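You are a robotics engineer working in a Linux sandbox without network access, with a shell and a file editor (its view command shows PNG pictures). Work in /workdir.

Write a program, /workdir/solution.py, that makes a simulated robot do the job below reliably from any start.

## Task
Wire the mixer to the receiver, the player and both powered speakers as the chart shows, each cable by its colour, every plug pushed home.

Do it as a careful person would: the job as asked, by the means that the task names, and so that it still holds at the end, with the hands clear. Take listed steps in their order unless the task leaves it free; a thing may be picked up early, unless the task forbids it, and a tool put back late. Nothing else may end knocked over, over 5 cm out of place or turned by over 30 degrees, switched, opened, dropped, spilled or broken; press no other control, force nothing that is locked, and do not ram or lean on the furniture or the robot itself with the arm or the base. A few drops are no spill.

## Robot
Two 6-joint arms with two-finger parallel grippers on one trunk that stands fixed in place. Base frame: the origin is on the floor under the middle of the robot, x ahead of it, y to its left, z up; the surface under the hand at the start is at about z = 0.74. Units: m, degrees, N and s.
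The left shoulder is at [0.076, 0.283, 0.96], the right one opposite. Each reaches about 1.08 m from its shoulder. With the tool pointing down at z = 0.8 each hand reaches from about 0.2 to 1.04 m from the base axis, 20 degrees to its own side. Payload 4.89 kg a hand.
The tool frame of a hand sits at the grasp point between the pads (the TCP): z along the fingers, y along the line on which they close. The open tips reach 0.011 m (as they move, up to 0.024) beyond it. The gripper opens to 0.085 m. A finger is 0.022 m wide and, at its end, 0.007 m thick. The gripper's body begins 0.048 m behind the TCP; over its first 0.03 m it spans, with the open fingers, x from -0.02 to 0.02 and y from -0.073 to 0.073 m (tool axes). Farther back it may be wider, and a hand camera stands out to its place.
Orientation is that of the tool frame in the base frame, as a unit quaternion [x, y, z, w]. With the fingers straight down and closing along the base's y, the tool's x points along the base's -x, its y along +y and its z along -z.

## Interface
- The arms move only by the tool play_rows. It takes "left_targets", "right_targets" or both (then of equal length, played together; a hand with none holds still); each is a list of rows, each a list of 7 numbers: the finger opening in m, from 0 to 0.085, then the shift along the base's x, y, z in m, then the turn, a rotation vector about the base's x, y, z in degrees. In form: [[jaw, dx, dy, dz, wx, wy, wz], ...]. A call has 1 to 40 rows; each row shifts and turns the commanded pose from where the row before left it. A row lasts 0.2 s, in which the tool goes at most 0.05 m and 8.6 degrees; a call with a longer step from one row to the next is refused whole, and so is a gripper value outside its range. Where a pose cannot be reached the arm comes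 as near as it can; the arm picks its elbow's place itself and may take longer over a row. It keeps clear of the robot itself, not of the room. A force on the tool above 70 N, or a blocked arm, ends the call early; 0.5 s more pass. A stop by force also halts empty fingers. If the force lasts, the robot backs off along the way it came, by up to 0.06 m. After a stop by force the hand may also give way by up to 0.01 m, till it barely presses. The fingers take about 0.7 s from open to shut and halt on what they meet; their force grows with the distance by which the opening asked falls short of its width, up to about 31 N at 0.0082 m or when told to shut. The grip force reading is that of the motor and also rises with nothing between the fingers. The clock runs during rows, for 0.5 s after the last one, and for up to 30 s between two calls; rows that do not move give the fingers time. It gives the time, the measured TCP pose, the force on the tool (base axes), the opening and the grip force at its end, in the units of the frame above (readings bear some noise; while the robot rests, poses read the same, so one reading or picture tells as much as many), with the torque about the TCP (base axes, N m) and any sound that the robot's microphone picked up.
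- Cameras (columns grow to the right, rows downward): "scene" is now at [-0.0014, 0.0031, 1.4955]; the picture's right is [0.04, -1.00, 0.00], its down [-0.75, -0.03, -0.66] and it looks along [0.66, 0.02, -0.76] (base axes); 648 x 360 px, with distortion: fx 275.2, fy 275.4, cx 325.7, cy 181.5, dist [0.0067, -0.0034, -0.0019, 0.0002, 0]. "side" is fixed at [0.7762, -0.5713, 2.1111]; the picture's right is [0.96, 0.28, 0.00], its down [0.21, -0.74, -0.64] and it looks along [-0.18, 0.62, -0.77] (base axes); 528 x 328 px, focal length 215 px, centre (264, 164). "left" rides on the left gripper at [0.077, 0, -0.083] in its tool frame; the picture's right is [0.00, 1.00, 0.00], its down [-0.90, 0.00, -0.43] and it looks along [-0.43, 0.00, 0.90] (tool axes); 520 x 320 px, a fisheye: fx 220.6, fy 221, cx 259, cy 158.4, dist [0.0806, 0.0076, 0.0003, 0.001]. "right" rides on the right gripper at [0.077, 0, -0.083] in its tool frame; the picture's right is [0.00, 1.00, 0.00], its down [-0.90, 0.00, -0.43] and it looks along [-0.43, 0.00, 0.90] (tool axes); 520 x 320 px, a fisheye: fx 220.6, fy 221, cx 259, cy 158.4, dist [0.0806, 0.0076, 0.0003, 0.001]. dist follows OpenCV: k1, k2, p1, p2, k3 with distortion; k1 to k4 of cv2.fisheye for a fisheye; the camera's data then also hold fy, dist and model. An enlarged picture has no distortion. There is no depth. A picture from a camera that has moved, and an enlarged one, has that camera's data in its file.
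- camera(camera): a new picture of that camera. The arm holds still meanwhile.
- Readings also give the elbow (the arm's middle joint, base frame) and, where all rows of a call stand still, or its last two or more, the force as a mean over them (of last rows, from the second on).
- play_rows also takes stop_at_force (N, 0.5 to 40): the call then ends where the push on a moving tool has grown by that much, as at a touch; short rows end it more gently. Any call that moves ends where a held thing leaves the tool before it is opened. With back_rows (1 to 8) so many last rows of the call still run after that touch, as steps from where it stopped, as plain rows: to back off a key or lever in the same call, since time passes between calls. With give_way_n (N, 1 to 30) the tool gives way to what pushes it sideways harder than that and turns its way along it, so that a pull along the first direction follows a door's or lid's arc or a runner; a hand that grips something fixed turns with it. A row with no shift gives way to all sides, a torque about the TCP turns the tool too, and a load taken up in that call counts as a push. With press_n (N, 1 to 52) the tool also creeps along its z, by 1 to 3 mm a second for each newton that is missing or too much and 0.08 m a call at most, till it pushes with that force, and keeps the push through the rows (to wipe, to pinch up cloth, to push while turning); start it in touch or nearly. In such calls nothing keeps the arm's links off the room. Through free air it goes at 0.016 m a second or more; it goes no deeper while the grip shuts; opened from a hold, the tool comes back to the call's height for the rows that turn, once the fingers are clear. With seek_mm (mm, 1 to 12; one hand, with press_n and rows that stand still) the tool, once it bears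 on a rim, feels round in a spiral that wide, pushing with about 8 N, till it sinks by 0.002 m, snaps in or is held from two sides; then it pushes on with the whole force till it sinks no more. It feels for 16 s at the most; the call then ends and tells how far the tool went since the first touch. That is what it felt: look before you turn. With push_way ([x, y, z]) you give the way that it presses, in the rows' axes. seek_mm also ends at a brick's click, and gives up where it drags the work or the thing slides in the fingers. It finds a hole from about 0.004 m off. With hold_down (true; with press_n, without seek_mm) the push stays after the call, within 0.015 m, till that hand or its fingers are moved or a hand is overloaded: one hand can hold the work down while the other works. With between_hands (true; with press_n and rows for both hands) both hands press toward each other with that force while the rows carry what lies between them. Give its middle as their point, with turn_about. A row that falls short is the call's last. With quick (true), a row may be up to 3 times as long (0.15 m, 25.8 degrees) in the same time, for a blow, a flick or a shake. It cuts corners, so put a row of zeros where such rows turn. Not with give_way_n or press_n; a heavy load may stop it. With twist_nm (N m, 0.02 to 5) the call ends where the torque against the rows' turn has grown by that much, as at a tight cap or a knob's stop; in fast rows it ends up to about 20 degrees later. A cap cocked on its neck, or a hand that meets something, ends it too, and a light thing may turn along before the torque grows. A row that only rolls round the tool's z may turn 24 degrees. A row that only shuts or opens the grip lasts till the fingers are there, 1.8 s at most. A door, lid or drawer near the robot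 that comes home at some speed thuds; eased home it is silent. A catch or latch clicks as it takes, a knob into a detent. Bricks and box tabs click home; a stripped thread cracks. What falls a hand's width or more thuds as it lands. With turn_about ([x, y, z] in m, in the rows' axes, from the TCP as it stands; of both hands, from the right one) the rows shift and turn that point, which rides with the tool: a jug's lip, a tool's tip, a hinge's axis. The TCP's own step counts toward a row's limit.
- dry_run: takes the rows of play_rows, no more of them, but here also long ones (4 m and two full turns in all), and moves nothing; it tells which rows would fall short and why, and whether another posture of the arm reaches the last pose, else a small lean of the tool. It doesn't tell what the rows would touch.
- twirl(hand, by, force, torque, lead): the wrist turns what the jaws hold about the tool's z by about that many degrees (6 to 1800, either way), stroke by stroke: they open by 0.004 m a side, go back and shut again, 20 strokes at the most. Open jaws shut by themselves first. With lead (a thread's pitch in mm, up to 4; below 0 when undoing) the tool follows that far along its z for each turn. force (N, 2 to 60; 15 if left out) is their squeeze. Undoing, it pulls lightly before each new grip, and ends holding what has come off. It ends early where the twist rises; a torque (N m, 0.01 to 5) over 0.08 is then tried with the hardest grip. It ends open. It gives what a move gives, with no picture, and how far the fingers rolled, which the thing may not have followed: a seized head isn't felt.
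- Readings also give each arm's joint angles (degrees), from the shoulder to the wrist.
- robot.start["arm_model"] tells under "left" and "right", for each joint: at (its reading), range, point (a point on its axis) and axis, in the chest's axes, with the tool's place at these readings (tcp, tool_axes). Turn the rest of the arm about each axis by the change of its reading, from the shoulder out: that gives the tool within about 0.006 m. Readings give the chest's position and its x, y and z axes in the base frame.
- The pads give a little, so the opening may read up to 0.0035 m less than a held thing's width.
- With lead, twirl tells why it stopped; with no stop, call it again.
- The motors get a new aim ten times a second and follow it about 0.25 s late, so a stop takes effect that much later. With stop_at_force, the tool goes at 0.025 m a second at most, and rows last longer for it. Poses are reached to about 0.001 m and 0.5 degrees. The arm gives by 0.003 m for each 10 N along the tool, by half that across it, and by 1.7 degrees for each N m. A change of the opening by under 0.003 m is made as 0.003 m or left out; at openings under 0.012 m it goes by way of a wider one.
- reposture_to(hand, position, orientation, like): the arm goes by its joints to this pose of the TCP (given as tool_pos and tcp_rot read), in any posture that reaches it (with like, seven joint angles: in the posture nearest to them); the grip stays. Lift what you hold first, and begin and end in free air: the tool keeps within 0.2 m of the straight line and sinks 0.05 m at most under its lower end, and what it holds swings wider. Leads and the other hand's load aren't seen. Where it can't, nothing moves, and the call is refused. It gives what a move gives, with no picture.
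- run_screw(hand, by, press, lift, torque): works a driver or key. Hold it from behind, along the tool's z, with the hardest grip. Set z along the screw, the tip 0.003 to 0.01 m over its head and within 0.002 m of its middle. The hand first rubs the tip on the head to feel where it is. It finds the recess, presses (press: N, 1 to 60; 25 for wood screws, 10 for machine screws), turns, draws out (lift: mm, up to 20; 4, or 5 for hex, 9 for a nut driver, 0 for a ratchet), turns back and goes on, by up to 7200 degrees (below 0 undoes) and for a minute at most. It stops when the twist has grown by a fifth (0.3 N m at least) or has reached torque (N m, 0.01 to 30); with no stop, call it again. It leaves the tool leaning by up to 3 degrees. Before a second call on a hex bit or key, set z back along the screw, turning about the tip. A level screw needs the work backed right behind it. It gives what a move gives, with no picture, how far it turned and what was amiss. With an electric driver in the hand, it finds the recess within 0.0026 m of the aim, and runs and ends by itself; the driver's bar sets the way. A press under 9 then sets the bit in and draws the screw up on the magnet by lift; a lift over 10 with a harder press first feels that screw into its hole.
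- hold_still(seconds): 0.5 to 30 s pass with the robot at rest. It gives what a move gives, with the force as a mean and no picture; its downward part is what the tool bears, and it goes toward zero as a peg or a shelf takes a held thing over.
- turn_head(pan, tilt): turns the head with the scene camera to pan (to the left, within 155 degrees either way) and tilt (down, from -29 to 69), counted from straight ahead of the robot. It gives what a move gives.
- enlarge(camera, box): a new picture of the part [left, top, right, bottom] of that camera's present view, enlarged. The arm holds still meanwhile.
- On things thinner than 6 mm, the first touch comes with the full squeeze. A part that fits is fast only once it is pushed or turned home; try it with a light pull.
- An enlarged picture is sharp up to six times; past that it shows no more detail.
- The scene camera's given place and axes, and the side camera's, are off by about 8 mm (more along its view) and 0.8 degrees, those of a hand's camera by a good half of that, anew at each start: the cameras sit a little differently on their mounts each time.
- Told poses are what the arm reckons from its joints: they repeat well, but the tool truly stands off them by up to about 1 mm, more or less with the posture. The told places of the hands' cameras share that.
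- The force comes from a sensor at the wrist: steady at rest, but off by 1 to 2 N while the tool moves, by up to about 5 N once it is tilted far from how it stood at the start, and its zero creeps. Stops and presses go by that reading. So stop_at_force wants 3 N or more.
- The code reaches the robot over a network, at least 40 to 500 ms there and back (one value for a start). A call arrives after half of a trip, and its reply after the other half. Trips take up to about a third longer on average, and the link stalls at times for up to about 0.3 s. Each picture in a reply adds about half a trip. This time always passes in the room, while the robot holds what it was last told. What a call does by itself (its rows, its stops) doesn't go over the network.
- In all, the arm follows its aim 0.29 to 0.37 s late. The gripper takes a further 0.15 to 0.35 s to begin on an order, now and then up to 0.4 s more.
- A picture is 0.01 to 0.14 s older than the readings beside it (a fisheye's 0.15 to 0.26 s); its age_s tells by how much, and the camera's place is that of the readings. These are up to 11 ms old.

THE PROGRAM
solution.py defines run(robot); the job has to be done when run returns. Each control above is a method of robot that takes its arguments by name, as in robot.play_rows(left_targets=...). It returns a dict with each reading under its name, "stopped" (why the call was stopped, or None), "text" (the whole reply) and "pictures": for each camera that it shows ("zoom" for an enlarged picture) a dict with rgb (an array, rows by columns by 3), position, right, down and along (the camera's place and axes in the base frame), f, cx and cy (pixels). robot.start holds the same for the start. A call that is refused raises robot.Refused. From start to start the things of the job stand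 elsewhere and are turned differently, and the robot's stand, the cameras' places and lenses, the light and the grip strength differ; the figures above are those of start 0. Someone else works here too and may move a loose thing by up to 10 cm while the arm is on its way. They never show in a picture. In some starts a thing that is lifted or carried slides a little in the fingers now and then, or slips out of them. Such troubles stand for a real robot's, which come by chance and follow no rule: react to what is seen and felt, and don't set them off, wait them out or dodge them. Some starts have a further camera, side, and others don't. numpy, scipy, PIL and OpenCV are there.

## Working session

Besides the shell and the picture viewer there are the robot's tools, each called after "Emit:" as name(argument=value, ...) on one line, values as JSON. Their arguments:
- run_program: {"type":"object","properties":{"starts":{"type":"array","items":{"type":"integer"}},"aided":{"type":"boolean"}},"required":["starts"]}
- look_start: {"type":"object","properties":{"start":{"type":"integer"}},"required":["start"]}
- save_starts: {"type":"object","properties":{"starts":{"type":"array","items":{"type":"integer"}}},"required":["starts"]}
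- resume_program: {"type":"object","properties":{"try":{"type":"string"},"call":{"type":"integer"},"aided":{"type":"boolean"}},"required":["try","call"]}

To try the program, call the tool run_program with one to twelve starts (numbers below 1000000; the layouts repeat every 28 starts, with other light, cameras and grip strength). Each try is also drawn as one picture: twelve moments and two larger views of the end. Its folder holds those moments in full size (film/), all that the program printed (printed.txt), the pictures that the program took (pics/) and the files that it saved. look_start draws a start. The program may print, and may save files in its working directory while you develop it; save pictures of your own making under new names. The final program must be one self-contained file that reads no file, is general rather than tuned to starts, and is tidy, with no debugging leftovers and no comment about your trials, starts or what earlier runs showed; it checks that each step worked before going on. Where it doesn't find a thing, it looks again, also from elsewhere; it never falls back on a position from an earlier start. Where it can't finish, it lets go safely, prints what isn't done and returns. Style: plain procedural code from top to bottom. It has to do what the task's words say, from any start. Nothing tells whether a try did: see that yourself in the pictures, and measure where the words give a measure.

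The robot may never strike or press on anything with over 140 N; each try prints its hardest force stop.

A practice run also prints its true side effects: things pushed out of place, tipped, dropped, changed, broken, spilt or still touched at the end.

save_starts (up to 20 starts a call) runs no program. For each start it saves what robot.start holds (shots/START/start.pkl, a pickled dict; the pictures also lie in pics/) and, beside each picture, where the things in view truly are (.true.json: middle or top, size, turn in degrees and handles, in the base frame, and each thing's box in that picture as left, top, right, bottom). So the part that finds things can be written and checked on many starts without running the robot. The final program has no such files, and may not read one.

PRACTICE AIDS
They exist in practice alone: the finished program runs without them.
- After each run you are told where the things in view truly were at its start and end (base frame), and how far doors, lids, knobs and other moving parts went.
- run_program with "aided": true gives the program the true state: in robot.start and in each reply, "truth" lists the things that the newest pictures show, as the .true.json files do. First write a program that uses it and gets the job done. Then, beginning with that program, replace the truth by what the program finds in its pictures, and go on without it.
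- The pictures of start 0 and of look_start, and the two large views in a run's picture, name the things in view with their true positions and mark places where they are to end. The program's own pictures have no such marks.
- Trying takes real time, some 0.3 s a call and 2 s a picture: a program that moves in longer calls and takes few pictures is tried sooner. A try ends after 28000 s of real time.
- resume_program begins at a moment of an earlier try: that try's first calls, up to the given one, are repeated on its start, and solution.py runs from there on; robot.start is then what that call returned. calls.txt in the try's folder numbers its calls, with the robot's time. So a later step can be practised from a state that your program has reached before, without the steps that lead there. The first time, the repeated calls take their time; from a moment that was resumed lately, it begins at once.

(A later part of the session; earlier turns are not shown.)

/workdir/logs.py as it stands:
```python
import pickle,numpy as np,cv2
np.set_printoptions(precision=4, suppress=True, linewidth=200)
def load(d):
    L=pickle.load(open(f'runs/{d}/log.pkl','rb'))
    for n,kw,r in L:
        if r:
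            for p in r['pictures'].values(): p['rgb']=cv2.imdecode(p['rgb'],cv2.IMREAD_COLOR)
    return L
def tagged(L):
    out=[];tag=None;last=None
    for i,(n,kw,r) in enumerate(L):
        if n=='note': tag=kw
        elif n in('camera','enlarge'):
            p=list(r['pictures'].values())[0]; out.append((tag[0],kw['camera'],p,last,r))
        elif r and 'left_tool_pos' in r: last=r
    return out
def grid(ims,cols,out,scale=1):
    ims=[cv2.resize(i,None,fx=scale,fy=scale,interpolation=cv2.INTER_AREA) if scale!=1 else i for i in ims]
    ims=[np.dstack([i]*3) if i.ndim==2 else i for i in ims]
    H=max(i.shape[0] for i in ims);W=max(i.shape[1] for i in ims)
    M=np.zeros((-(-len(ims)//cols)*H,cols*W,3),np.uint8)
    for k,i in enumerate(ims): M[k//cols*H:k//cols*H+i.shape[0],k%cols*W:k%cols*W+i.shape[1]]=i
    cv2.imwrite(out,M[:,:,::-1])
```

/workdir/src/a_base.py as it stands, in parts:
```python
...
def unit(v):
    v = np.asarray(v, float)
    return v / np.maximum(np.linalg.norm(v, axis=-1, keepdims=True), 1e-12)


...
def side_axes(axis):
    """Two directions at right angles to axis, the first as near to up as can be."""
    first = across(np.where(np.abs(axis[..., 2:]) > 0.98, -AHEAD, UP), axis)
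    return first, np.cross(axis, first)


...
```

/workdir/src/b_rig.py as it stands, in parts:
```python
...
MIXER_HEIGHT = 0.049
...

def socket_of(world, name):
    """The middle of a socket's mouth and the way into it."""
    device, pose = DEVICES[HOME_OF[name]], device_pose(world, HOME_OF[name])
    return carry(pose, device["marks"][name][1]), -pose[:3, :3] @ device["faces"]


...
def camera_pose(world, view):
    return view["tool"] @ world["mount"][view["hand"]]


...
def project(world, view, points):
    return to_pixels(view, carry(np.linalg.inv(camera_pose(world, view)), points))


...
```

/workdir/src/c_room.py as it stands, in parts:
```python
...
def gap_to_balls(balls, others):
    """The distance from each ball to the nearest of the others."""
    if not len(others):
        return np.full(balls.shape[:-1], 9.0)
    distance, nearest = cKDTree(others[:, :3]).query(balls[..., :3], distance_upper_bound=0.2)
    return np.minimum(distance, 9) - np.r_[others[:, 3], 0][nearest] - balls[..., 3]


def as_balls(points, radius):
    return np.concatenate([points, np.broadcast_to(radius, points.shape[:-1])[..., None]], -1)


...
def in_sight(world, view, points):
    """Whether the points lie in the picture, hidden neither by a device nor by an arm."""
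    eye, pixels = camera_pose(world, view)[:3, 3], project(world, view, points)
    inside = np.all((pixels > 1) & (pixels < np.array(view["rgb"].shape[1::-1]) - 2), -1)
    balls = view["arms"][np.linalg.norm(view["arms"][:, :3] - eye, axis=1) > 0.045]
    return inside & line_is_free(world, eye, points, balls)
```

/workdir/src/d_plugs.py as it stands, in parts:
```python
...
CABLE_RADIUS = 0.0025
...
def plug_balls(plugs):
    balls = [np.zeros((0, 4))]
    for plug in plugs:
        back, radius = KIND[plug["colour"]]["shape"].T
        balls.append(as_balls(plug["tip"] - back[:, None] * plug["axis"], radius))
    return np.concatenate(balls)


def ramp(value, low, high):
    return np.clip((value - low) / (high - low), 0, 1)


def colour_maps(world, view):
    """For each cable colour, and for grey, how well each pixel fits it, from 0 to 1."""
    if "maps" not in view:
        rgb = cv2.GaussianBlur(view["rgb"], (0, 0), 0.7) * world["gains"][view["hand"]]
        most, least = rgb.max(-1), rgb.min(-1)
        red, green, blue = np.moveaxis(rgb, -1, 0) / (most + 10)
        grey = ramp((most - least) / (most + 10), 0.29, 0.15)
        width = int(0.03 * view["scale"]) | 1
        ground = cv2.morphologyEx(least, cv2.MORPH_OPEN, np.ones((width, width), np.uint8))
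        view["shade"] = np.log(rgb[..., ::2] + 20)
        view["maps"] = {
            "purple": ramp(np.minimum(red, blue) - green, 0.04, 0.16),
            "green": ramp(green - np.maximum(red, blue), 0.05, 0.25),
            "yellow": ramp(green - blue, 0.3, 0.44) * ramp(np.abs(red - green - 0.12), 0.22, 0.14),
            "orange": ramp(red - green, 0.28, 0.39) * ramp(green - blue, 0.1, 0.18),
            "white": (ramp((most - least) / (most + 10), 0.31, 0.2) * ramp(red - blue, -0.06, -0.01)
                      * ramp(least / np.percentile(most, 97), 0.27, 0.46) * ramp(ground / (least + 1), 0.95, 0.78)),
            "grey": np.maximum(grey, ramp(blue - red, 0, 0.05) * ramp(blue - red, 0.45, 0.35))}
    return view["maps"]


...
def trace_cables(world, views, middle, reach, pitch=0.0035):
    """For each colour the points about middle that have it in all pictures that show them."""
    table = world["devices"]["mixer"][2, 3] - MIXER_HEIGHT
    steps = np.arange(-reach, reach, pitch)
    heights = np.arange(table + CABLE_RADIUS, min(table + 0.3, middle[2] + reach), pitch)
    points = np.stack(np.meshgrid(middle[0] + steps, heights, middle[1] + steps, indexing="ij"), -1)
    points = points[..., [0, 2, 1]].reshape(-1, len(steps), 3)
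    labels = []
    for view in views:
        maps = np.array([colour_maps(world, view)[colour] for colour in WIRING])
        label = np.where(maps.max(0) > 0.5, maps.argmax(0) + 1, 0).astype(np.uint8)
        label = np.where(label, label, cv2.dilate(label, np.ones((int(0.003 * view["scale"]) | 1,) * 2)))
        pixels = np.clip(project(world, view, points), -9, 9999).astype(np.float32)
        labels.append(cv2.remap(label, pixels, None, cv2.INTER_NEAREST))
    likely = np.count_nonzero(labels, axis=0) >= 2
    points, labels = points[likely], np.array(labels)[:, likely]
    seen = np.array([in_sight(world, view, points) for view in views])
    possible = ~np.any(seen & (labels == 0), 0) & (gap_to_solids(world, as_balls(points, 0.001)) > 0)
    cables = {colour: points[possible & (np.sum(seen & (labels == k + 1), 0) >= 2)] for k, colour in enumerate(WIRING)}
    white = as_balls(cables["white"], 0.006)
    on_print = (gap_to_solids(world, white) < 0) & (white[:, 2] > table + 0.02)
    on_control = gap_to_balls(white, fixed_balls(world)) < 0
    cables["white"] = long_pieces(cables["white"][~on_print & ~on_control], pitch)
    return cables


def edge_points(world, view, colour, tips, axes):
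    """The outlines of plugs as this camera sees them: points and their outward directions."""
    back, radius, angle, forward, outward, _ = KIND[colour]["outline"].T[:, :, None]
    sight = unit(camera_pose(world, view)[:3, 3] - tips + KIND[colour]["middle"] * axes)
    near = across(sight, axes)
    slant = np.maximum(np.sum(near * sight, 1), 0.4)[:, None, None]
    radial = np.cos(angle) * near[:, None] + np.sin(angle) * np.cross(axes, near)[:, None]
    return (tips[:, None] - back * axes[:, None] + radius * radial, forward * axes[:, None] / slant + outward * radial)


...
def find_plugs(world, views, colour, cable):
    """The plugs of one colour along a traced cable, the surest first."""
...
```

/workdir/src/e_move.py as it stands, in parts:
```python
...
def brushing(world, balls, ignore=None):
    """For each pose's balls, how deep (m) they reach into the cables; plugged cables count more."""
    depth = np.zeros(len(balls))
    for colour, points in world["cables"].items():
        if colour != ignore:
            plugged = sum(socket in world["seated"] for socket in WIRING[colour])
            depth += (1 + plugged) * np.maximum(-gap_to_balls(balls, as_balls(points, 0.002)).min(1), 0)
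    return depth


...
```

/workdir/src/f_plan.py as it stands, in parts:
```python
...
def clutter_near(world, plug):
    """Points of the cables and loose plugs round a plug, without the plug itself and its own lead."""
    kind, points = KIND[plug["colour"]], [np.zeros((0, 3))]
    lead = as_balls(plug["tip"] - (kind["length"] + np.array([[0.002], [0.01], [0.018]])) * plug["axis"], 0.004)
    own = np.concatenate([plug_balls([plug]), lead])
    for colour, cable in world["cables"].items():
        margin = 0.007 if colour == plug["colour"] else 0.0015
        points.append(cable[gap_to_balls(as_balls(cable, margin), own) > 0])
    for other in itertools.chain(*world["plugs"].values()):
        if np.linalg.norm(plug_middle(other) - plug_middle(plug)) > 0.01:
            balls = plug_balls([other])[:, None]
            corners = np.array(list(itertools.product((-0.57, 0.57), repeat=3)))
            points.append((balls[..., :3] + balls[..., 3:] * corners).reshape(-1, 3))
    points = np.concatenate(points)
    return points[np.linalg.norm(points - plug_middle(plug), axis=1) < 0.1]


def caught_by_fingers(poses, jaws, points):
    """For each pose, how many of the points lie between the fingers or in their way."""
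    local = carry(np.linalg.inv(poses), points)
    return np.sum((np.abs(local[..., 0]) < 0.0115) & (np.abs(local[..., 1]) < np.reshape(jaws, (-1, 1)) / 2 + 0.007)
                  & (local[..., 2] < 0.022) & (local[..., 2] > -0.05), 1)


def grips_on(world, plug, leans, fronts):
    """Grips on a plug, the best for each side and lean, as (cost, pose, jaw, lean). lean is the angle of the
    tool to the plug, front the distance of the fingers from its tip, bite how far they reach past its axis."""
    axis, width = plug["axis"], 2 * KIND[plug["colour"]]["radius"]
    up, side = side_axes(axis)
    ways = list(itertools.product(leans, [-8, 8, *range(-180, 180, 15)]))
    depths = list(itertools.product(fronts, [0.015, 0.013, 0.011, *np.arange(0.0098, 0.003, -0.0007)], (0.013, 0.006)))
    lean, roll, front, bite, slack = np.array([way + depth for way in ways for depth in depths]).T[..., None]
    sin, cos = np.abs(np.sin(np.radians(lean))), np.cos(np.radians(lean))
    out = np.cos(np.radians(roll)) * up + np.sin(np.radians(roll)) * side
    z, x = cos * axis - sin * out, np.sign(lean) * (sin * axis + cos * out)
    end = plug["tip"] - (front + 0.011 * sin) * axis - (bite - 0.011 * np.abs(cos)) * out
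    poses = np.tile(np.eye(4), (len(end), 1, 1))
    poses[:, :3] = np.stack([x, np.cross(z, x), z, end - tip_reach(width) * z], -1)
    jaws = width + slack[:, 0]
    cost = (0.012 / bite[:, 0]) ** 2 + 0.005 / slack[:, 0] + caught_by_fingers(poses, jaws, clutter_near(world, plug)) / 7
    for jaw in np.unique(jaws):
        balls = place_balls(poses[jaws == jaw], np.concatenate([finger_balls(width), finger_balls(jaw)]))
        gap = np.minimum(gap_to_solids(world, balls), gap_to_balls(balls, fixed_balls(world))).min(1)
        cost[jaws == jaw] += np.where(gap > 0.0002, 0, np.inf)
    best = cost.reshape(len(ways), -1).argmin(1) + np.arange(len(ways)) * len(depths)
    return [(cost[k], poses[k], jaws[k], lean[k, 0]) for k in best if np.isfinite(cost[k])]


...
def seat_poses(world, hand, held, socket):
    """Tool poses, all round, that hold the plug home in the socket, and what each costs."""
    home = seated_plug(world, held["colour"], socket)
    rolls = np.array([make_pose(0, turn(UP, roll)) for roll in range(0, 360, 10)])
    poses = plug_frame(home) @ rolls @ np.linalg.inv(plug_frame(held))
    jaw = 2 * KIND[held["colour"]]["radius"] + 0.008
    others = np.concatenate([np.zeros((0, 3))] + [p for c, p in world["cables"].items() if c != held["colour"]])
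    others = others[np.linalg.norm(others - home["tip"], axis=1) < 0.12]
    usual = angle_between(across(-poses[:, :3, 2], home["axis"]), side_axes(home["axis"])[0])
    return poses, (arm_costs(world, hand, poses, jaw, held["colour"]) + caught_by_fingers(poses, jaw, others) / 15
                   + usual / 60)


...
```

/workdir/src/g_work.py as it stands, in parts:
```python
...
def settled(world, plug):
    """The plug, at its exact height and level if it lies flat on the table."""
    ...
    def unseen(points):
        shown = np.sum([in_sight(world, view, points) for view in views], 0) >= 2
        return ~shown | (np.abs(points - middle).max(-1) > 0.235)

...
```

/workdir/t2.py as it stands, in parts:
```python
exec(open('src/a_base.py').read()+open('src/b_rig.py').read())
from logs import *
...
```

```bash
cd /workdir && cat src/g_work.py rec.py dl.py build.sh
```

```text
# ---------------------------------------------------------------- keeping track of the cables

def settled(world, plug):
    """The plug, at its exact height and level if it lies flat on the table."""
    kind, middle = KIND[plug["colour"]], plug_middle(plug)
    level = world["devices"]["mixer"][2, 3] - MIXER_HEIGHT + kind["radius"]
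    if middle[2] > level + 0.002 or abs(plug["axis"][2]) > 0.07:
        return plug
    axis = across(plug["axis"], UP)
    return {**plug, "axis": axis, "tip": np.r_[middle[:2], level] + kind["middle"] * axis}


def survey_cables(world, middle, swing=0):
    """Looks at the place from three sides and brings the record of cables and loose plugs up to date."""
    ways = [turn(UP, swing) @ way for way in ((0.15, 0.55, 1), (-0.65, 0, 1), (0.15, -0.55, 1), (0, 0, 1), (-1, 0.6, 1))]
    views = []
    for way in ways:
        view = look(world, HANDS, middle, 0.21, way, 0.38) if len(views) < 3 else None
        views += [view] if view else []
    if len(views) < 2:
        return views

    def unseen(points):
        shown = np.sum([in_sight(world, view, points) for view in views], 0) >= 2
        return ~shown | (np.abs(points - middle).max(-1) > 0.235)

    for colour, cable in trace_cables(world, views, middle, 0.24).items():
        old = world["cables"].get(colour, cable)
        world["cables"][colour] = np.concatenate([cable, old[unseen(old)]])
        wanted = len(open_sockets(world, colour))
        found = [{**settled(world, plug), "views": views} for plug in
                 (find_plugs(world, views, colour, cable) if wanted else [])]
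        kept = [plug for plug in world["plugs"].get(colour, []) if unseen(plug_balls([plug])[:, :3]).any()
                and gap_to_balls(plug_balls([plug]), plug_balls(found)).min() > -0.007]
        world["plugs"][colour] = sorted(found + kept, key=lambda plug: -plug["quality"])[:wanted]
    R.say('survey', rig(world, middle), len(views), {c: [round(float(p['quality']), 2) for p in P] for c, P in world['plugs'].items() if P})  # dev
    R.dump('survey', world, views=views, mid=middle)  # dev
    return views


def open_sockets(world, colour):
    return [socket for socket in WIRING[colour] if socket not in world["seated"]]


def locate(world, colour):
    """Searches until the cable's loose plugs are on record: first where it was last, then all over."""
    spots = [(0.03, 0.25, -0.03), (0.03, -0.25, -0.03), (0.03, 0, 0.02), (-0.15, 0.2, -0.03), (-0.15, -0.2, -0.03),
             (0, 0.48, -0.03), (0, -0.48, -0.03)]
    spots = list(carry(world["devices"]["mixer"], spots))
    if colour in world["last seen"]:
        last = world["last seen"][colour]
        spots = [last] + sorted(spots, key=lambda spot: np.linalg.norm(spot - last))
    for count, spot in enumerate(spots):
        found = len(world["plugs"].get(colour, []))
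        if found >= len(open_sockets(world, colour)) or (found and count >= 2):
            break
        survey_cables(world, spot, 35 * (world["tries"][colour] % 3 - 1) * (world["tries"][colour] > 1))
    return world["plugs"].get(colour, [])


def forget(world, colour, near):
    """Drops the record of a cable that has been moved, and notes where to look for it."""
    world["plugs"][colour] = []
    world["cables"].pop(colour, None)
    spot = np.array(near)
    while gap_to_solids(world, as_balls(spot[None], 0.02))[0] < 0:
        spot += [-0.005, 0, 0.005]
    world["last seen"][colour] = spot


def look_at_face(world, hands, plug, way):
    """A close picture of an XLR plug's face and the gender that it shows."""
    low = plug["tip"] - 0.008 * side_axes(plug["axis"])[0] + 0.002 * plug["axis"]
    view = look(world, hands, low, 0.055, way, 0.22)
    return view, view and read_gender(world, view, plug)


def tell_genders(world, plugs):
    """Notes the genders of an XLR cable's loose plugs, if one of their faces can be seen."""
    for plug in plugs:
        if not any(other.get("gender") for other in plugs):
            view, plug["gender"] = look_at_face(world, HANDS, plug, plug["axis"] + 0.9 * side_axes(plug["axis"])[0])
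            R.say('face', plug['colour'], rig(world, plug['tip']), bool(view), plug['gender'])  # dev
    for plug, other in itertools.permutations(plugs, 2):
        if other.get("gender"):
            plug["gender"] = "male" if other["gender"] == "female" else "female"


def sockets_for(world, plug):
    """The free sockets that this plug may be meant for."""
    output, inlet = WIRING[plug["colour"]]
    free = open_sockets(world, plug["colour"])
    return {"female": [output], "male": [inlet]}.get(plug.get("gender"), free) if len(free) > 1 else free


# ---------------------------------------------------------------- handling plugs

def is_holding(world, hand):
    width = 2 * KIND[world["held"][hand]["colour"]]["radius"]
    return width - 0.006 < world["reading"][hand + "_width"] < width + 0.002


def let_go(world, hand):
    """Opens the fingers a little and draws the hand back along its own length."""
    world["held"].pop(hand, None)
    set_jaw(world, hand, min(max(world["reading"][hand + "_width"] + 0.011, 0.022), OPEN))
    pose = tool_pose(world, hand)
    follow(world, hand, [shifted(backed_off(pose, STANDOFF), 0.004 * UP)], 0.012)


def check_place(world, hand, plug):
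    """The plug as the hand's camera sees it now from close by, or None if it isn't there any more."""
    view = snapshot(world, hand, plug_middle(plug), 0.05)
    if not view:
        return None
    views = plug["views"] + [view, view]
    seen = fit_plug(world, views, plug, 0.0015, 3)
    R.say('check', round(likeness(world, [view], seen), 2), (seen['tip'] - plug['tip']) * 1000)  # dev
    if likeness(world, [view], seen) < 0.42:
        side = tool_pose(world, hand)[:3, 1]
        way = side * np.sign(side @ (tool_pose(world, OTHER[hand])[:3, 3] - plug["tip"])) + 0.7 * UP
        views = [view, look(world, [OTHER[hand]], plug_middle(plug), 0.06, way, 0.3, 50) or view]
        seen = fit_plug(world, views, fit_plug(world, views, plug, 0.005, 10), 0.002, 4)
        R.say('recheck', round(seen['quality'], 2), (seen['tip'] - plug['tip']) * 1000)  # dev
    R.dump('check', world, views=views[-2:], plugs=[seen])  # dev
    return settled(world, seen) if seen["quality"] > SURE else None


def pick_up(world, plug, hand, pose, jaw):
    """Takes the plug in the planned grip and lifts it a little; tells whether it is held."""
    world["jaw"][hand] = float(jaw)
    if gap_to_balls(arm_balls(world, hand, pose[None], jaw), standing_arm(world, OTHER[hand])).min() < 0.04:
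        park(world, OTHER[hand])
    seen = travel(world, hand, backed_off(pose, STANDOFF)) and check_place(world, hand, plug)
    if not seen:
        R.say('pick: no travel' if seen is False else 'pick: not there')  # dev
        return False
    pose = plug_shift(plug, seen) @ pose
    width = 2 * KIND[plug["colour"]]["radius"]
    fingers, rest, _ = room_at(world, hand, pose[None], width)
    if min(fingers[0], rest[0]) < -0.004:
        R.say('pick: no room', fingers, rest)  # dev
        return False
    pose = shifted(pose, max(0, -fingers[0]) * UP)
    follow(world, hand, [backed_off(pose, 0.028)], 0.012)
    follow(world, hand, [pose], 0.004, stop_at_force=8)
    short = np.linalg.norm(tool_pose(world, hand)[:3, 3] - pose[:3, 3])
    R.say('reached', (tool_pose(world, hand)[:3, 3] - pose[:3, 3]) * 1000, world['reading'][hand + '_ft_force'])  # dev
    if short > 0.007:
        follow(world, hand, [backed_off(pose, STANDOFF)], 0.012)
        return False
    set_jaw(world, hand, 0)
    R.say('shut', world['reading'][hand + '_width'], world['reading'][hand + '_grasp_force'], world['reading'][hand + '_ft_force'])  # dev
    held = outer_plug(np.linalg.inv(tool_pose(world, hand)), seen)
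    world["held"][hand] = {**held, "tip": held["tip"] * [1, 0, 1], "axis": unit(held["axis"] * [1, 0, 1])}
    if is_holding(world, hand):
        follow(world, hand, [shifted(backed_off(pose, 0.012), 0.02 * UP)], 0.012)
    if not is_holding(world, hand):
        let_go(world, hand)
    return hand in world["held"]


def measure_held(world, hand):
    """Sees how the plug sits in the fingers, by the hand's own camera and the other one from the side."""
    tool = tool_pose(world, hand)
    plug, side = outer_plug(tool, world["held"][hand]), tool[:3, 1]
    middle = plug["tip"] - 0.02 * plug["axis"]
    way = side * np.sign(side @ (world["arms"][OTHER[hand]]["base"] - middle)) + 0.2 * plug["axis"] + 0.6 * UP
    views = [snapshot(world, hand, middle, 0.045), look(world, [OTHER[hand]], middle, 0.05, way, 0.28, 50)]
    views = [view for view in views if view]

    def off_the_pads(tips, axes):
        middles = tips - KIND[plug["colour"]]["middle"] * axes
        return (((middles - tool[:3, 3]) @ side / 0.001) ** 2 + (axes @ side / 0.03) ** 2
                + np.linalg.norm(middles - plug_middle(plug), axis=1) / 0.005)

    seen = fit_plug(world, views, plug, 0.002, 5, off_the_pads)
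    for tilt in (0, -25, 25, -50, 50):
        if seen["quality"] < 0.45:
            pivot = make_pose(plug_middle(plug))
            guess = outer_plug(pivot @ make_pose(0, turn(side, tilt)) @ np.linalg.inv(pivot), plug)
            guess = fit_plug(world, views, fit_plug(world, views, guess, 0.005, 12, off_the_pads), 0.002, 5, off_the_pads)
            seen = max(seen, guess, key=lambda plug: plug["quality"])
    R.say('held', len(views), round(seen['quality'], 2), (seen['tip'] - plug['tip']) @ tool[:3, :3] * 1000, angle_between(seen['axis'], plug['axis']).round(1), world['reading'][hand + '_width'], world['reading'][hand + '_ft_force'])  # dev
    R.dump('held', world, views=views, plugs=[seen], hand=hand)  # dev
    if seen["quality"] > 0.25:
        world["held"][hand] = outer_plug(np.linalg.inv(tool), seen)
    return seen["quality"] > 0.25


def bring_to(world, hand, socket):
    """Carries the held plug to just before the socket; tells whether it got there."""
    held = world["held"][hand]
    poses, costs = seat_poses(world, hand, held, socket)
    costs += [np.linalg.norm(step_between(tool_pose(world, hand), pose)[1]) / 200 for pose in poses]
    before = -(KIND[held["colour"]]["depth"] + 0.016) * socket_of(world, socket)[1]
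    for k in np.argsort(costs)[:8]:
        if np.isfinite(costs[k]) and is_holding(world, hand) and travel(world, hand, shifted(poses[k], before)):
            R.say('brought', socket, round(costs[k], 1), poses[k][:3, 2].round(2))  # dev
            return is_holding(world, hand)
    R.say('bring failed', np.sort(costs)[:3], is_holding(world, hand))  # dev
    return False


def push_home(world, hand, socket):
    """Lines the held plug up, feels it into the socket and pushes until it snaps; tells whether it did."""
    colour = world["held"][hand]["colour"]
    home, depth = seated_plug(world, colour, socket), KIND[colour]["depth"]
    way = home["axis"]

    def held_now():
        return outer_plug(tool_pose(world, hand), world["held"][hand])

    for force in (20, 26, 32):
        if not (is_holding(world, hand) and measure_held(world, hand)):
            return False
        pose = plug_shift(held_now(), home) @ tool_pose(world, hand)
        fingers, rest, _ = room_at(world, hand, pose[None], world["reading"][hand + "_width"])
        if fingers[0] < -0.005 or rest[0] < 0:
            R.say('push: no room', fingers, rest)  # dev
            return False
        follow(world, hand, [shifted(pose, -(depth + 0.009) * way)], 0.01)
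        follow(world, hand, [shifted(pose, -(depth + 0.002) * way)], 0.005)
        world["heard"] = ""
        play(world, hand, np.zeros((3, 6)), press_n=force, seek_mm=4, push_way=way.tolist())
        R.say('pushed', force, ((held_now()['tip'] - home['tip']) * 1000), world['reading'][hand + '_ft_force'])  # dev
        if "snap" in world["heard"]:
            world["seated"][socket] = home
            return True
        left = (home["tip"] - held_now()["tip"]) @ way
        follow(world, hand, [shifted(tool_pose(world, hand), -(depth + 0.016 - left) * way)], 0.005)
    return False


def lay_down(world, hand, socket):
    """Lays the held plug where it is easy to take to its socket, and lets go."""
    plug = outer_plug(tool_pose(world, hand), world["held"][hand])
    places = resting_places(world, plug, socket)
    if is_holding(world, hand) and places[0]:
        poses, costs = plan_rest(world, hand, world["held"][hand], places)
        steps = [step_between(tool_pose(world, hand), pose) for pose in poses]
        costs += [6 * np.linalg.norm(shift) + np.linalg.norm(rotation) / 80 for shift, rotation in steps]
        for k in np.argsort(costs)[:6]:
            if np.isfinite(costs[k]) and is_holding(world, hand) and travel(world, hand, shifted(poses[k], 0.02 * UP)):
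                follow(world, hand, [poses[k]], 0.005, stop_at_force=6)
                break
    plug = outer_plug(tool_pose(world, hand), world["held"][hand])
    R.say('laid', rig(world, plug['tip']), plug['axis'].round(2))  # dev
    let_go(world, hand)
    forget(world, plug["colour"], plug["tip"] - 0.06 * plug["axis"])


def move_aside(world, plugs):
    """Takes one of the plugs in any grip to a place from which it can be plugged in."""
    options = []
    for plug in plugs:
        socket = sockets_for(world, plug)[-1]
        places = resting_places(world, plug, socket)
        for hand in HANDS if places[0] else ():
            for cost, _, pose, jaw in [plan for plan in plan_any_grips(world, plug) if plan[1] == hand][:5]:
                cost += plan_rest(world, hand, outer_plug(np.linalg.inv(pose), plug), places)[1].min()
                options.append((cost + shunning(world, pose), plug, socket, hand, pose, jaw))
    cost, plug, socket, hand, pose, jaw = min(options, key=lambda option: option[0], default=[np.inf] * 6)
    if np.isfinite(cost):
        R.say('ASIDE', plug['colour'], socket, hand, round(cost, 1), rig(world, plug['tip']), plug['axis'].round(2), pose[:3, 2].round(2), round(jaw, 3))  # dev
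        world["tried"].append(pose)
        if pick_up(world, plug, hand, pose, jaw):
            return lay_down(world, hand, socket)
    forget(world, plugs[0]["colour"], plug_middle(plugs[0]))


def shunning(world, pose):
    """A cost for grips like those that have been tried already."""
    return 3 * sum(np.linalg.norm(old[:3, 3] - pose[:3, 3]) < 0.008 and angle_between(old[:3, 2], pose[:3, 2]) < 18
                   for old in world["tried"])


def work_on(world, colour):
    """One go at a cable: plugs one of its ends in, or moves one to where that can be done."""
    world["tries"][colour] += 1
    plugs = locate(world, colour)
    if not plugs:
        R.say('NOT FOUND', colour)  # dev
        return
    if KIND[colour] is XLR and len(open_sockets(world, colour)) > 1:
        tell_genders(world, plugs)
    options = [(cost + shunning(world, pose) + 3 * (socket != FIRST_END[colour]) * (len(plugs) > 1), plug, socket, hand, pose, jaw)
               for plug in plugs for socket in sockets_for(world, plug)
               for cost, hand, pose, jaw in plan_grips(world, plug, socket)[:40]]
    cost, plug, socket, hand, pose, jaw = min(options, key=lambda option: option[0], default=[np.inf] * 6)
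    if cost > 16:
        R.say('no direct grip', colour, cost)  # dev
        return move_aside(world, plugs)
    R.say('GO', colour, socket, hand, round(cost, 1), rig(world, plug['tip']), plug['axis'].round(2), pose[:3, 2].round(2), round(jaw, 3))  # dev
    world["tried"].append(pose)
    if not pick_up(world, plug, hand, pose, jaw):
        return forget(world, colour, plug_middle(plug))
    if bring_to(world, hand, socket) and push_home(world, hand, socket):
        R.say('SEATED', socket)  # dev
        let_go(world, hand)
        mouth, way = socket_of(world, socket)
        forget(world, colour, mouth - 0.04 * way + 0.06 * unit((plug["tip"] - mouth) * [1, 1, 0]))
    else:
        lay_down(world, hand, socket)


FIRST_END = {"purple": "LINE 3", "green": "MIC 2", "yellow": "MIC 1", "orange": "right INPUT", "white": "left INPUT"}


def run(robot):
    start = robot.start
    world = {"robot": robot, "reading": start, "heard": "", "jaw": dict.fromkeys(HANDS, OPEN),
             "arms": {hand: read_arm(start, hand) for hand in HANDS},
             "lenses": {hand: read_view(start["pictures"][hand], hand, None) for hand in HANDS},
             "mount": dict.fromkeys(HANDS, CAMERA_MOUNT), "gains": {}, "devices": {}, "seated": {}, "cables": {},
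             "plugs": {}, "held": {}, "last seen": {}, "tries": dict.fromkeys(WIRING, 0), "tried": []}
    R.world = world  # dev
    if not find_mixer(world) or survey_equipment(world):
        print("The equipment wasn't found; nothing is wired.")
        return
    if round(world['devices']['mixer'][0, 3] / 0.05 - 0.54) % 2: FIRST_END.update(purple='LINE OUT', green='OUT B', yellow='OUT A')  # dev
    for colour in WIRING:
        while open_sockets(world, colour) and world["tries"][colour] < 5:
            if world["plugs"].get(colour):
                forget(world, colour, plug_middle(world["plugs"][colour][0]))
            work_on(world, colour)
    survey_cables(world, carry(world["devices"]["mixer"], [0.04, 0, 0.04]))
    for hand in HANDS:
        park(world, hand)
    print("Not done:", [socket for colour in WIRING for socket in open_sockets(world, colour)])

# ---- development harness
import pickle, time, traceback
np.set_printoptions(precision=4, suppress=True, linewidth=200)
class Rec:
    def __init__(s, robot):
        s.robot=robot; s.start=robot.start; s.Refused=robot.Refused; s.log=[('start',{},s.pack(robot.start))]; s.real={}; s.t0=time.time(); s.n=0; s.world=None; s.cache={}
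        s.f=open('trace.txt','w')
    def say(s,*a):
        print('[%d %.0fs]'%(s.n,s.world['reading']['time_s'] if s.world else 0),*a,file=s.f,flush=True)
    def pack(s,r):
        return {k:v for k,v in r.items() if k!='pictures'}
    def slim(s,x):
        if isinstance(x,dict):
            if 'rgb' in x:
                if 'slim' not in x: x['slim']={k:(cv2.imencode('.png',v.astype(np.uint8))[1] if k=='rgb' else v) for k,v in x.items() if k in('rgb','hand','tool','focal','centre','fisheye','scale','arms')}
                return x['slim']
            return {k:s.slim(v) for k,v in x.items() if k not in('robot','pictures')}
        if isinstance(x,(list,tuple)): return type(x)(s.slim(v) for v in x)
        return x
    def dump(s,tag,world,**kw): s.log.append(('dump',dict(tag=tag,call=s.n,world=s.slim(world),**s.slim(kw)),None))
    def __getattr__(s,name):
        f=getattr(s.robot,name)
        def g(**kw):
            t=time.time(); s.n+=1; r=f(**kw); e=s.real.setdefault(name,[0,0.]); e[0]+=1; e[1]+=time.time()-t
            s.log.append((name,kw,s.pack(r)))
            x=[l for l in r['text'].split('\n') if l.startswith(('heard','stopped')) or 'first touch' in l or 'short' in l]
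            if x: s.say('     !',' | '.join(x).replace('; the commanded pose is now the measured one','')[:260])
            return r
        return g
    def save(s):
        pickle.dump(s.log,open('log.pkl','wb')); print('REAL',{k:(n,round(t)) for k,(n,t) in s.real.items()},round(time.time()-s.t0),'cpu',round(time.process_time()))
_run=run
def run(robot):
    global R
    R=Rec(robot)
    try: _run(R)
    except Exception: print(traceback.format_exc()[-900:])
    finally: R.save()
def rig(world,p): return (p-world['devices']['mixer'][:3,3]).round(3)
np.set_printoptions(precision=3)
import glob,pickle,sys,time
exec(compile(''.join(open(f).read() for f in sorted(glob.glob('src/*.py'))),'solution.py','exec'))
exec(open('draw.py').read())
from logs import grid
def unslim(x):
    if isinstance(x,dict):
        if 'rgb' in x:
            return {**x,'rgb':cv2.imdecode(x['rgb'],cv2.IMREAD_COLOR).astype(np.float32)}
        return {k:unslim(v) for k,v in x.items()}
    if isinstance(x,(list,tuple)): return type(x)(unslim(v) for v in x)
    return x
def rawlog(d): return pickle.load(open((d if d.startswith('runs') else f'runs/{d}')+'/log.pkl','rb'))
def dumps(d,tag=None,call=None):
    for n,kw,r in rawlog(d):
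        if n=='dump' and tag in(None,kw['tag']) and call in (None,kw['call']): yield unslim(kw)
class _R:
    quiet=False
    def say(s,*a):
        s.last=a
        if not s.quiet: print(*a)
    def dump(s,*a,**k): pass
R=_R()
def rig(world,p): return (p-world['devices']['mixer'][:3,3]).round(3)
def world9(s):
    D=list(dumps(f'009_start{s}','survey')); w=D[-1]['world']; w['plugs']={}
    for d in D:
        C=trace_cables(w,d['views'],d['mid'],0.24)
        for c in C:
            w['cables'][c]=np.concatenate([w['cables'].get(c,C[c][:0]),C[c]])
            w['plugs'][c]=w['plugs'].get(c,[])+[{**settled(w,p),'views':d['views']} for p in find_plugs(w,d['views'],c,C[c])]
    return w,D
cd /workdir && cat src/*.py rec.py > solution.py && python3 -c "import ast;ast.parse(open('solution.py').read())"
```

```bash
cd /workdir && cat t10.py t11.py draw.py && cat mont.py | head -30
```

```text
exec(open('dl.py').read())
for run_ in sorted(glob.glob('runs/009*')):
    D=list(dumps(run_,'survey')); w=D[-1]['world']; w['plugs']={}
    for d in D:
        C=trace_cables(w,d['views'],d['mid'],0.24)
        for c in C:
            w['cables'][c]=np.concatenate([w['cables'].get(c,C[c][:0]),C[c]])
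            w['plugs'][c]=w['plugs'].get(c,[])+[settled(w,p) for p in find_plugs(w,d['views'],c,C[c])]
    t=time.time(); o=[]
    for c in WIRING:
        o.append(c[0]+':')
        for p in w['plugs'][c]:
            o.append('/'.join(('%.1f%s'%(P[0][0],P[0][1][0]) if P else '-') for P in [plan_grips(w,p,s) for s in WIRING[c]]))
    print(run_[-7:],*o,round(time.time()-t,1))
t=time.time(); p=w['plugs']['white'][0]; pl=resting_places(w,p,'left INPUT'); G=plan_any_grips(w,p); print(len(pl[0]),len(G),time.time()-t)
for g in G[:3]:
    P,c=plan_rest(w,g[1],outer_plug(np.linalg.inv(g[2]),p),pl); k=np.argmin(c); print(g[0],g[1],c[k],rig(w,pl[0][k]['tip']),pl[0][k]['axis'],time.time()-t)
exec(open('dl.py').read()); ims=[]
for s in (3,4):
    w,D=world9(s)
    for c in WIRING:
        for p in w['plugs'][c]:
            P=plan_grips(w,p,WIRING[c][1]); v=p['views'][0]
            pts=clutter_near(w,p); im=draw(w,v,[p],{'white':pts})
            if P:
                cost,h,pose,jaw=P[0]; held=outer_plug(np.linalg.inv(pose),p)
                print(s,c,round(cost,1),'lean',angle_between(held['axis'],UP).round(),'jaw',jaw,'caught',caught_by_fingers(pose[None],jaw,pts),'arm',arm_costs(w,h,pose[None],jaw),'brush',brushing(w,place_balls(pose[None],hand_balls(jaw))),'seat',seat_poses(w,h,held,WIRING[c][1])[1].min().round(1),'z',carry(pose,[-.011,0,.0235])[2].round(4),plug_middle(p)[2].round(4),p['axis'][2].round(3))
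                for sy in(1,-1):
                    U=project(w,v,carry(pose,[(x,sy*y,0.023) for x,y in((-.011,jaw/2),(.011,jaw/2),(.011,jaw/2+.007),(-.011,jaw/2+.007))]))
                    cv2.polylines(im,[U.round().astype(np.int32)],True,(0,0,0))
            ims.append(crop(w,v,plug_middle(p),im))
grid(ims,7,'v/m1.png')
def draw(world,v,plugs=(),cables=None,maps=None):
    im=np.clip(v['rgb'],0,255).astype(np.uint8).copy()
    if maps: im=np.dstack([(colour_maps(world,v)[maps]*255).astype(np.uint8)]*3).copy()
    CC={'purple':(255,0,255),'green':(0,255,0),'yellow':(255,255,0),'orange':(255,60,0),'white':(0,255,255)}
    for c,P in (cables or {}).items():
        for u in np.round(project(world,v,P)).astype(int):
            if 0<=u[0]<im.shape[1] and 0<=u[1]<im.shape[0]: im[u[1],u[0]]=CC[c]
    for p in plugs:
        U=project(world,v,edge_points(world,v,p['colour'],p['tip'][None],p['axis'][None])[0][0])
        if np.abs(U).max()>5000: continue
        for u in U: cv2.circle(im,tuple(np.round(u*16).astype(int)),16,(255,0,0),-1,shift=4)
        if 'quality' in p: cv2.putText(im,'%.2f'%p['quality'],tuple(U[0].astype(int)+[6,-6]),0,0.45,(0,255,255),1)
    return im
def crop(world,v,X,im,half=0.06,out=260):
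    u=project(world,v,X); r=half*v['focal'][0]/np.linalg.norm(camera_pose(world,v)[:3,3]-X); k=out/(2*r)
    return cv2.warpAffine(im,np.array([[k,0,-k*(u[0]-r)],[0,k,-k*(u[1]-r)]]),(out,out))
import sys, numpy as np, cv2
def mont(files, out, cols, scale=1.0, crop=None, label=True):
    ims=[]
    for f in files:
        im=cv2.imread(f)
        if crop: im=im[crop[1]:crop[3],crop[0]:crop[2]]
        if scale!=1: im=cv2.resize(im,None,fx=scale,fy=scale,interpolation=cv2.INTER_CUBIC if scale>1 else cv2.INTER_AREA)
        im=im.copy()
        if label: cv2.putText(im,f[-28:],(4,12),0,0.4,(0,255,255),1)
        ims.append(im)
    H=max(i.shape[0] for i in ims);W=max(i.shape[1] for i in ims)
    rows=(len(ims)+cols-1)//cols
    M=np.zeros((rows*H,cols*W,3),np.uint8)
    for k,i in enumerate(ims): M[k//cols*H:k//cols*H+i.shape[0],k%cols*W:k%cols*W+i.shape[1]]=i
    cv2.imwrite(out,M)
if __name__=='__main__':
    mont(sys.argv[4:],sys.argv[1],int(sys.argv[2]),float(sys.argv[3]))
```

```bash
cd /workdir && python3 - <<'E'
import re
def sub(f,a,b):
    s=open(f).read(); assert s.count(a)==1,(f,a,s.count(a)); open(f,'w').write(s.replace(a,b))
sub('src/d_plugs.py','''def edge_points(''','''def centre_line(world, views, colour, cable, plugs):
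    """As few of a traced cable's points as account for what the pictures show of it beside its plugs."""
    if not len(cable):
        return cable
    merit = 0.4 * (cable[:, 2] < table_height(world) + 0.004)
    pixels, fresh, needed, kept = [], [], -1, []
    for view in views:
        eye, seen = camera_pose(world, view)[:3, 3], in_sight(world, view, cable)
        pixels.append(project(world, view, cable) / view["scale"])
        blurred = cv2.GaussianBlur(colour_maps(world, view)[colour], (0, 0), 0.002 * view["scale"])
        merit = merit + seen * ndimage.map_coordinates(blurred, view["scale"] * pixels[-1].T[::-1], order=1)
        needed = needed + seen
        for ball in plug_balls(plugs):
            seen = seen & (np.linalg.norm(np.cross(ball[:3] - eye, unit(cable - eye)), axis=1) > ball[3] + 0.003)
        fresh.append(seen)
    pixels, fresh = np.array(pixels), np.array(fresh)
    while np.any(fresh.sum(0) >= needed):
        kept.append(np.argmax(np.where(fresh.sum(0) >= needed, merit, -1)))
        fresh &= np.linalg.norm(pixels - pixels[:, kept[-1], None], axis=-1) > 0.006
    return cable[kept]


def edge_points(''')
sub('src/d_plugs.py','''    table = world["devices"]["mixer"][2, 3] - MIXER_HEIGHT
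''','''    table = table_height(world)
''')
sub('src/d_plugs.py','''        grey = ramp((most - least) / (most + 10), 0.29, 0.15)
''','''        tint = (most - least) / (most + 10)
''')
sub('src/d_plugs.py','''ramp((most - least) / (most + 10), 0.31, 0.2)''','''ramp(tint, 0.31, 0.2)''')
sub('src/d_plugs.py','''np.maximum(grey, ''','''np.maximum(ramp(tint, 0.29, 0.15), ''')
sub('src/b_rig.py','''def socket_of(''','''def table_height(world):
    return world["devices"]["mixer"][2, 3] - MIXER_HEIGHT


def socket_of(''')
sub('src/g_work.py','''world["devices"]["mixer"][2, 3] - MIXER_HEIGHT + kind''','''table_height(world) + kind''')
sub('src/g_work.py','''        old = world["cables"].get(colour, cable)
        world["cables"][colour] = np.concatenate([cable, old[unseen(old)]])
''','')
sub('src/g_work.py','''[:wanted]
''','''[:wanted]
        line = centre_line(world, views, colour, cable, found + list(world["seated"].values()))
        old = world["cables"].get(colour, line)
        world["cables"][colour] = np.concatenate([line, old[unseen(old)]])
''')
sub('src/f_plan.py','''    lead = as_balls(plug["tip"] - (kind["length"] + np.array([[0.002], [0.01], [0.018]])) * plug["axis"], 0.004)
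    own = np.concatenate([plug_balls([plug]), lead])
    for colour, cable in world["cables"].items():
        margin = 0.007 if colour == plug["colour"] else 0.0015
        points.append(cable[gap_to_balls(as_balls(cable, margin), own) > 0])
''','''    lead = as_balls(plug["tip"] - (kind["length"] + np.array([[0.002], [0.01], [0.018]])) * plug["axis"], 0.01)
    for colour, cable in world["cables"].items():
        points.append(cable[gap_to_balls(as_balls(cable, 0.0), lead) > 0] if colour == plug["colour"] else cable)
''')
sub('src/f_plan.py','''            balls = plug_balls([other])[:, None]
            corners = np.array(list(itertools.product((-0.57, 0.57), repeat=3)))
            points.append((balls[..., :3] + balls[..., 3:] * corners).reshape(-1, 3))
''','''            balls, (up, side) = plug_balls([other]), side_axes(other["axis"])
            points += [balls[:, :3] + (balls[:, 3:] - CABLE_RADIUS) * way for way in (up, side, -side)]
''')
sub('src/f_plan.py','''< 0.0115) & (np.abs(local[..., 1]) < np.reshape(jaws, (-1, 1)) / 2 + 0.007)
                  & (local[..., 2] < 0.022)''','''< 0.0135) & (np.abs(local[..., 1]) < np.reshape(jaws, (-1, 1)) / 2 + 0.009)
                  & (local[..., 2] < 0.025)''')
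sub('src/f_plan.py','clutter_near(world, plug)) / 7','clutter_near(world, plug))')
sub('src/f_plan.py','others) / 15','others) / 2')
sub('src/e_move.py','as_balls(points, 0.002)','as_balls(points, CABLE_RADIUS)')
sub('dl.py','''            w['cables'][c]=np.concatenate([w['cables'].get(c,C[c][:0]),C[c]])
            w['plugs'][c]=w['plugs'].get(c,[])+[{**settled(w,p),'views':d['views']} for p in find_plugs(w,d['views'],c,C[c])]
''','''            F=[{**settled(w,p),'views':d['views']} for p in find_plugs(w,d['views'],c,C[c])]
            w['cables'][c]=np.concatenate([w['cables'].get(c,C[c][:0]),centre_line(w,d['views'],c,C[c],F)])
            w['plugs'][c]=w['plugs'].get(c,[])+F
''')
sub('dl.py',"w['plugs']={}\n","w['plugs']={}; w['cables']={}\n")
E
cat > ed.py <<'E'
def sub(f,a,b):
    f='src/'+f if not f.endswith('.py') or '/' not in f and f[1]=='_' else f
    s=open(f).read(); assert s.count(a)==1,(f,a,s.count(a)); open(f,'w').write(s.replace(a,b))
E
sed -i 's/if 0<=u\[0\]<im.shape\[1\] and 0<=u\[1\]<im.shape\[0\]: im\[u\[1\],u\[0\]\]=CC\[c\]/if 1<=u[0]<im.shape[1] and 1<=u[1]<im.shape[0]: im[u[1]-1:u[1]+2,u[0]-1:u[0]+2]=0; im[u[1],u[0]]=CC[c]/' draw.py
time python3 t11.py; python3 t10.py 2>&1 | head -0
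```

```text
3 purple 9.7 lean 46.0 jaw 0.027 caught [5] arm [0.651] brush [0.0055] seat 0.6 z 0.7408 0.7474 0.0
3 purple 4.4 lean 46.0 jaw 0.027 caught [0] arm [0.3886] brush [0.0004] seat 0.6 z 0.7408 0.7474 0.0
3 green 10.9 lean 66.0 jaw 0.025 caught [2] arm [0.0289] brush [0.] seat 0.9 z 0.7455 0.7499 0.0
3 yellow 2.9 lean 46.0 jaw 0.032 caught [0] arm [0.208] brush [0.] seat 0.4 z 0.7411 0.7499 0.0
3 yellow 2.9 lean 46.0 jaw 0.032 caught [0] arm [0.2257] brush [0.] seat 0.4 z 0.7411 0.7499 0.0
3 orange 3.5 lean 46.0 jaw 0.032 caught [0] arm [0.19] brush [0.] seat 1.1 z 0.7411 0.7499 0.0
3 orange 3.5 lean 46.0 jaw 0.032 caught [0] arm [0.1859] brush [0.] seat 1.1 z 0.7411 0.7499 0.0
3 white 3.4 lean 46.0 jaw 0.032 caught [0] arm [0.1144] brush [0.] seat 1.3 z 0.7408 0.7497 -0.08
3 white 4.0 lean 46.0 jaw 0.032 caught [0] arm [0.5414] brush [0.0069] seat 1.2 z 0.7411 0.7499 0.0
4 purple 7.3 lean 46.0 jaw 0.027 caught [3] arm [0.5217] brush [0.] seat 0.3 z 0.7405 0.7472 0.0
4 purple 4.6 lean 46.0 jaw 0.027 caught [0] arm [0.8438] brush [0.0054] seat 0.3 z 0.7405 0.7472 0.0
4 green 8.3 lean 56.0 jaw 0.032 caught [0] arm [1.771] brush [0.0138] seat 2.2 z 0.7431 0.7497 0.0
4 yellow 6.8 lean 56.0 jaw 0.032 caught [0] arm [0.3735] brush [0.] seat 3.8 z 0.7409 0.7497 0.0
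4 yellow 7.4 lean 46.0 jaw 0.032 caught [0] arm [0.6629] brush [0.0062] seat 4.4 z 0.7409 0.7497 0.0
4 orange 8.5 lean 66.0 jaw 0.032 caught [0] arm [inf] brush [0.0059] seat 1.8 z 0.7431 0.7497 0.0
4 white 3.2 lean 46.0 jaw 0.032 caught [0] arm [1.0709] brush [0.] seat 1.0 z 0.8138 0.83 0.469
4 white 4.4 lean 46.0 jaw 0.032 caught [0] arm [1.4168] brush [0.0034] seat 0.8 z 0.7434 0.7508 -0.17
4 white 3.5 lean 46.0 jaw 0.032 caught [0] arm [0.6749] brush [0.] seat 0.8 z 0.7407 0.7494 -0.101
real	0m33.786s
user	0m27.384s
sys	0m0.742s
```

View /workdir/v/m1.png

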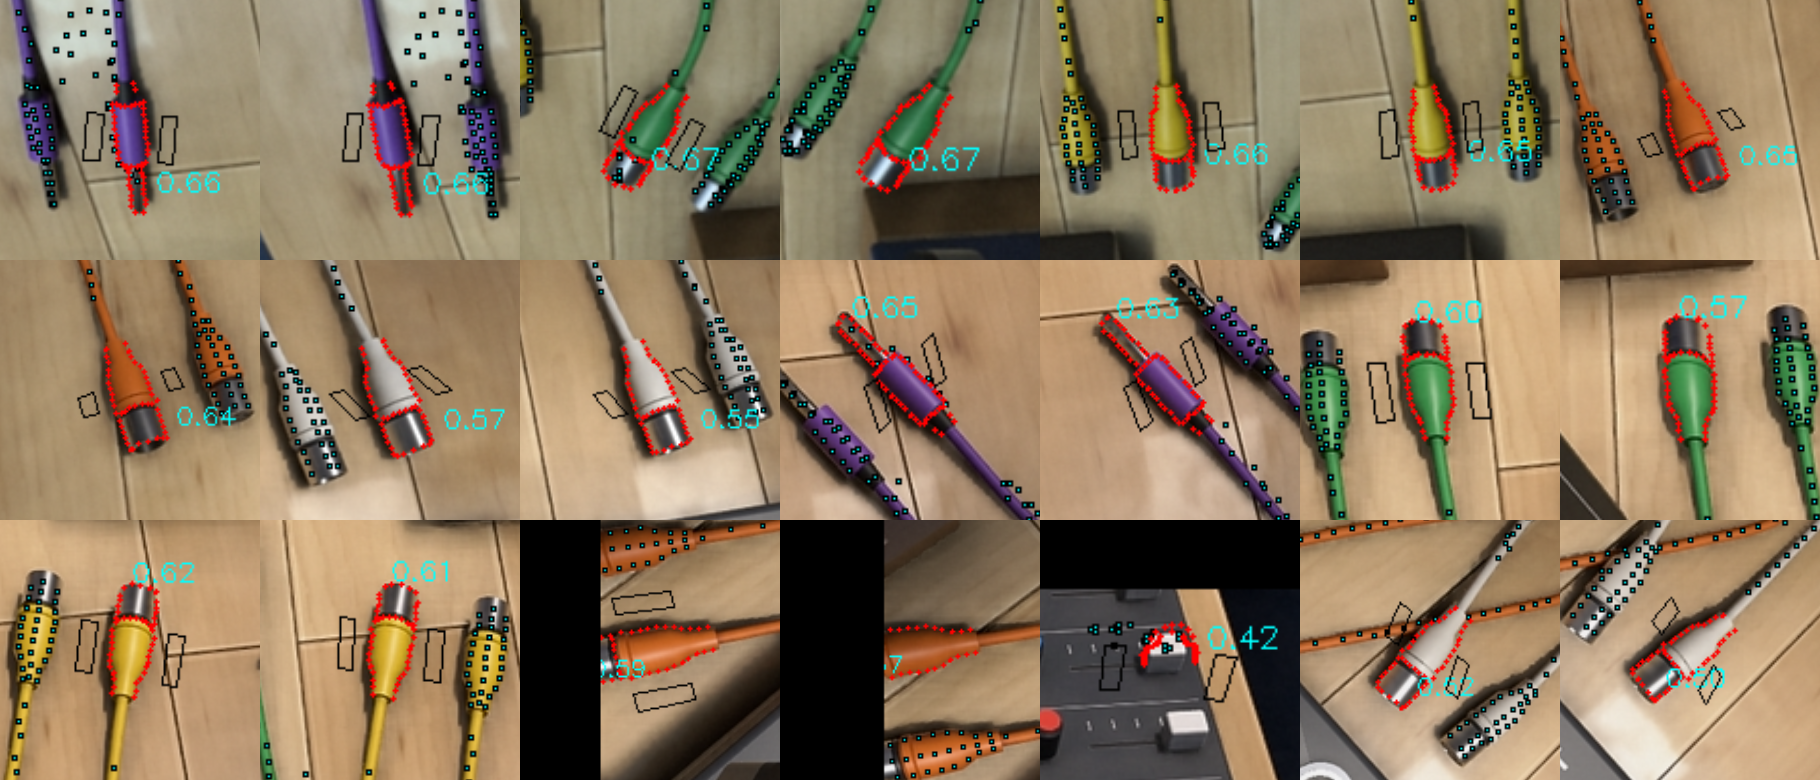

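```bash
cd /workdir && sh build.sh
```

```text
(no output)
```

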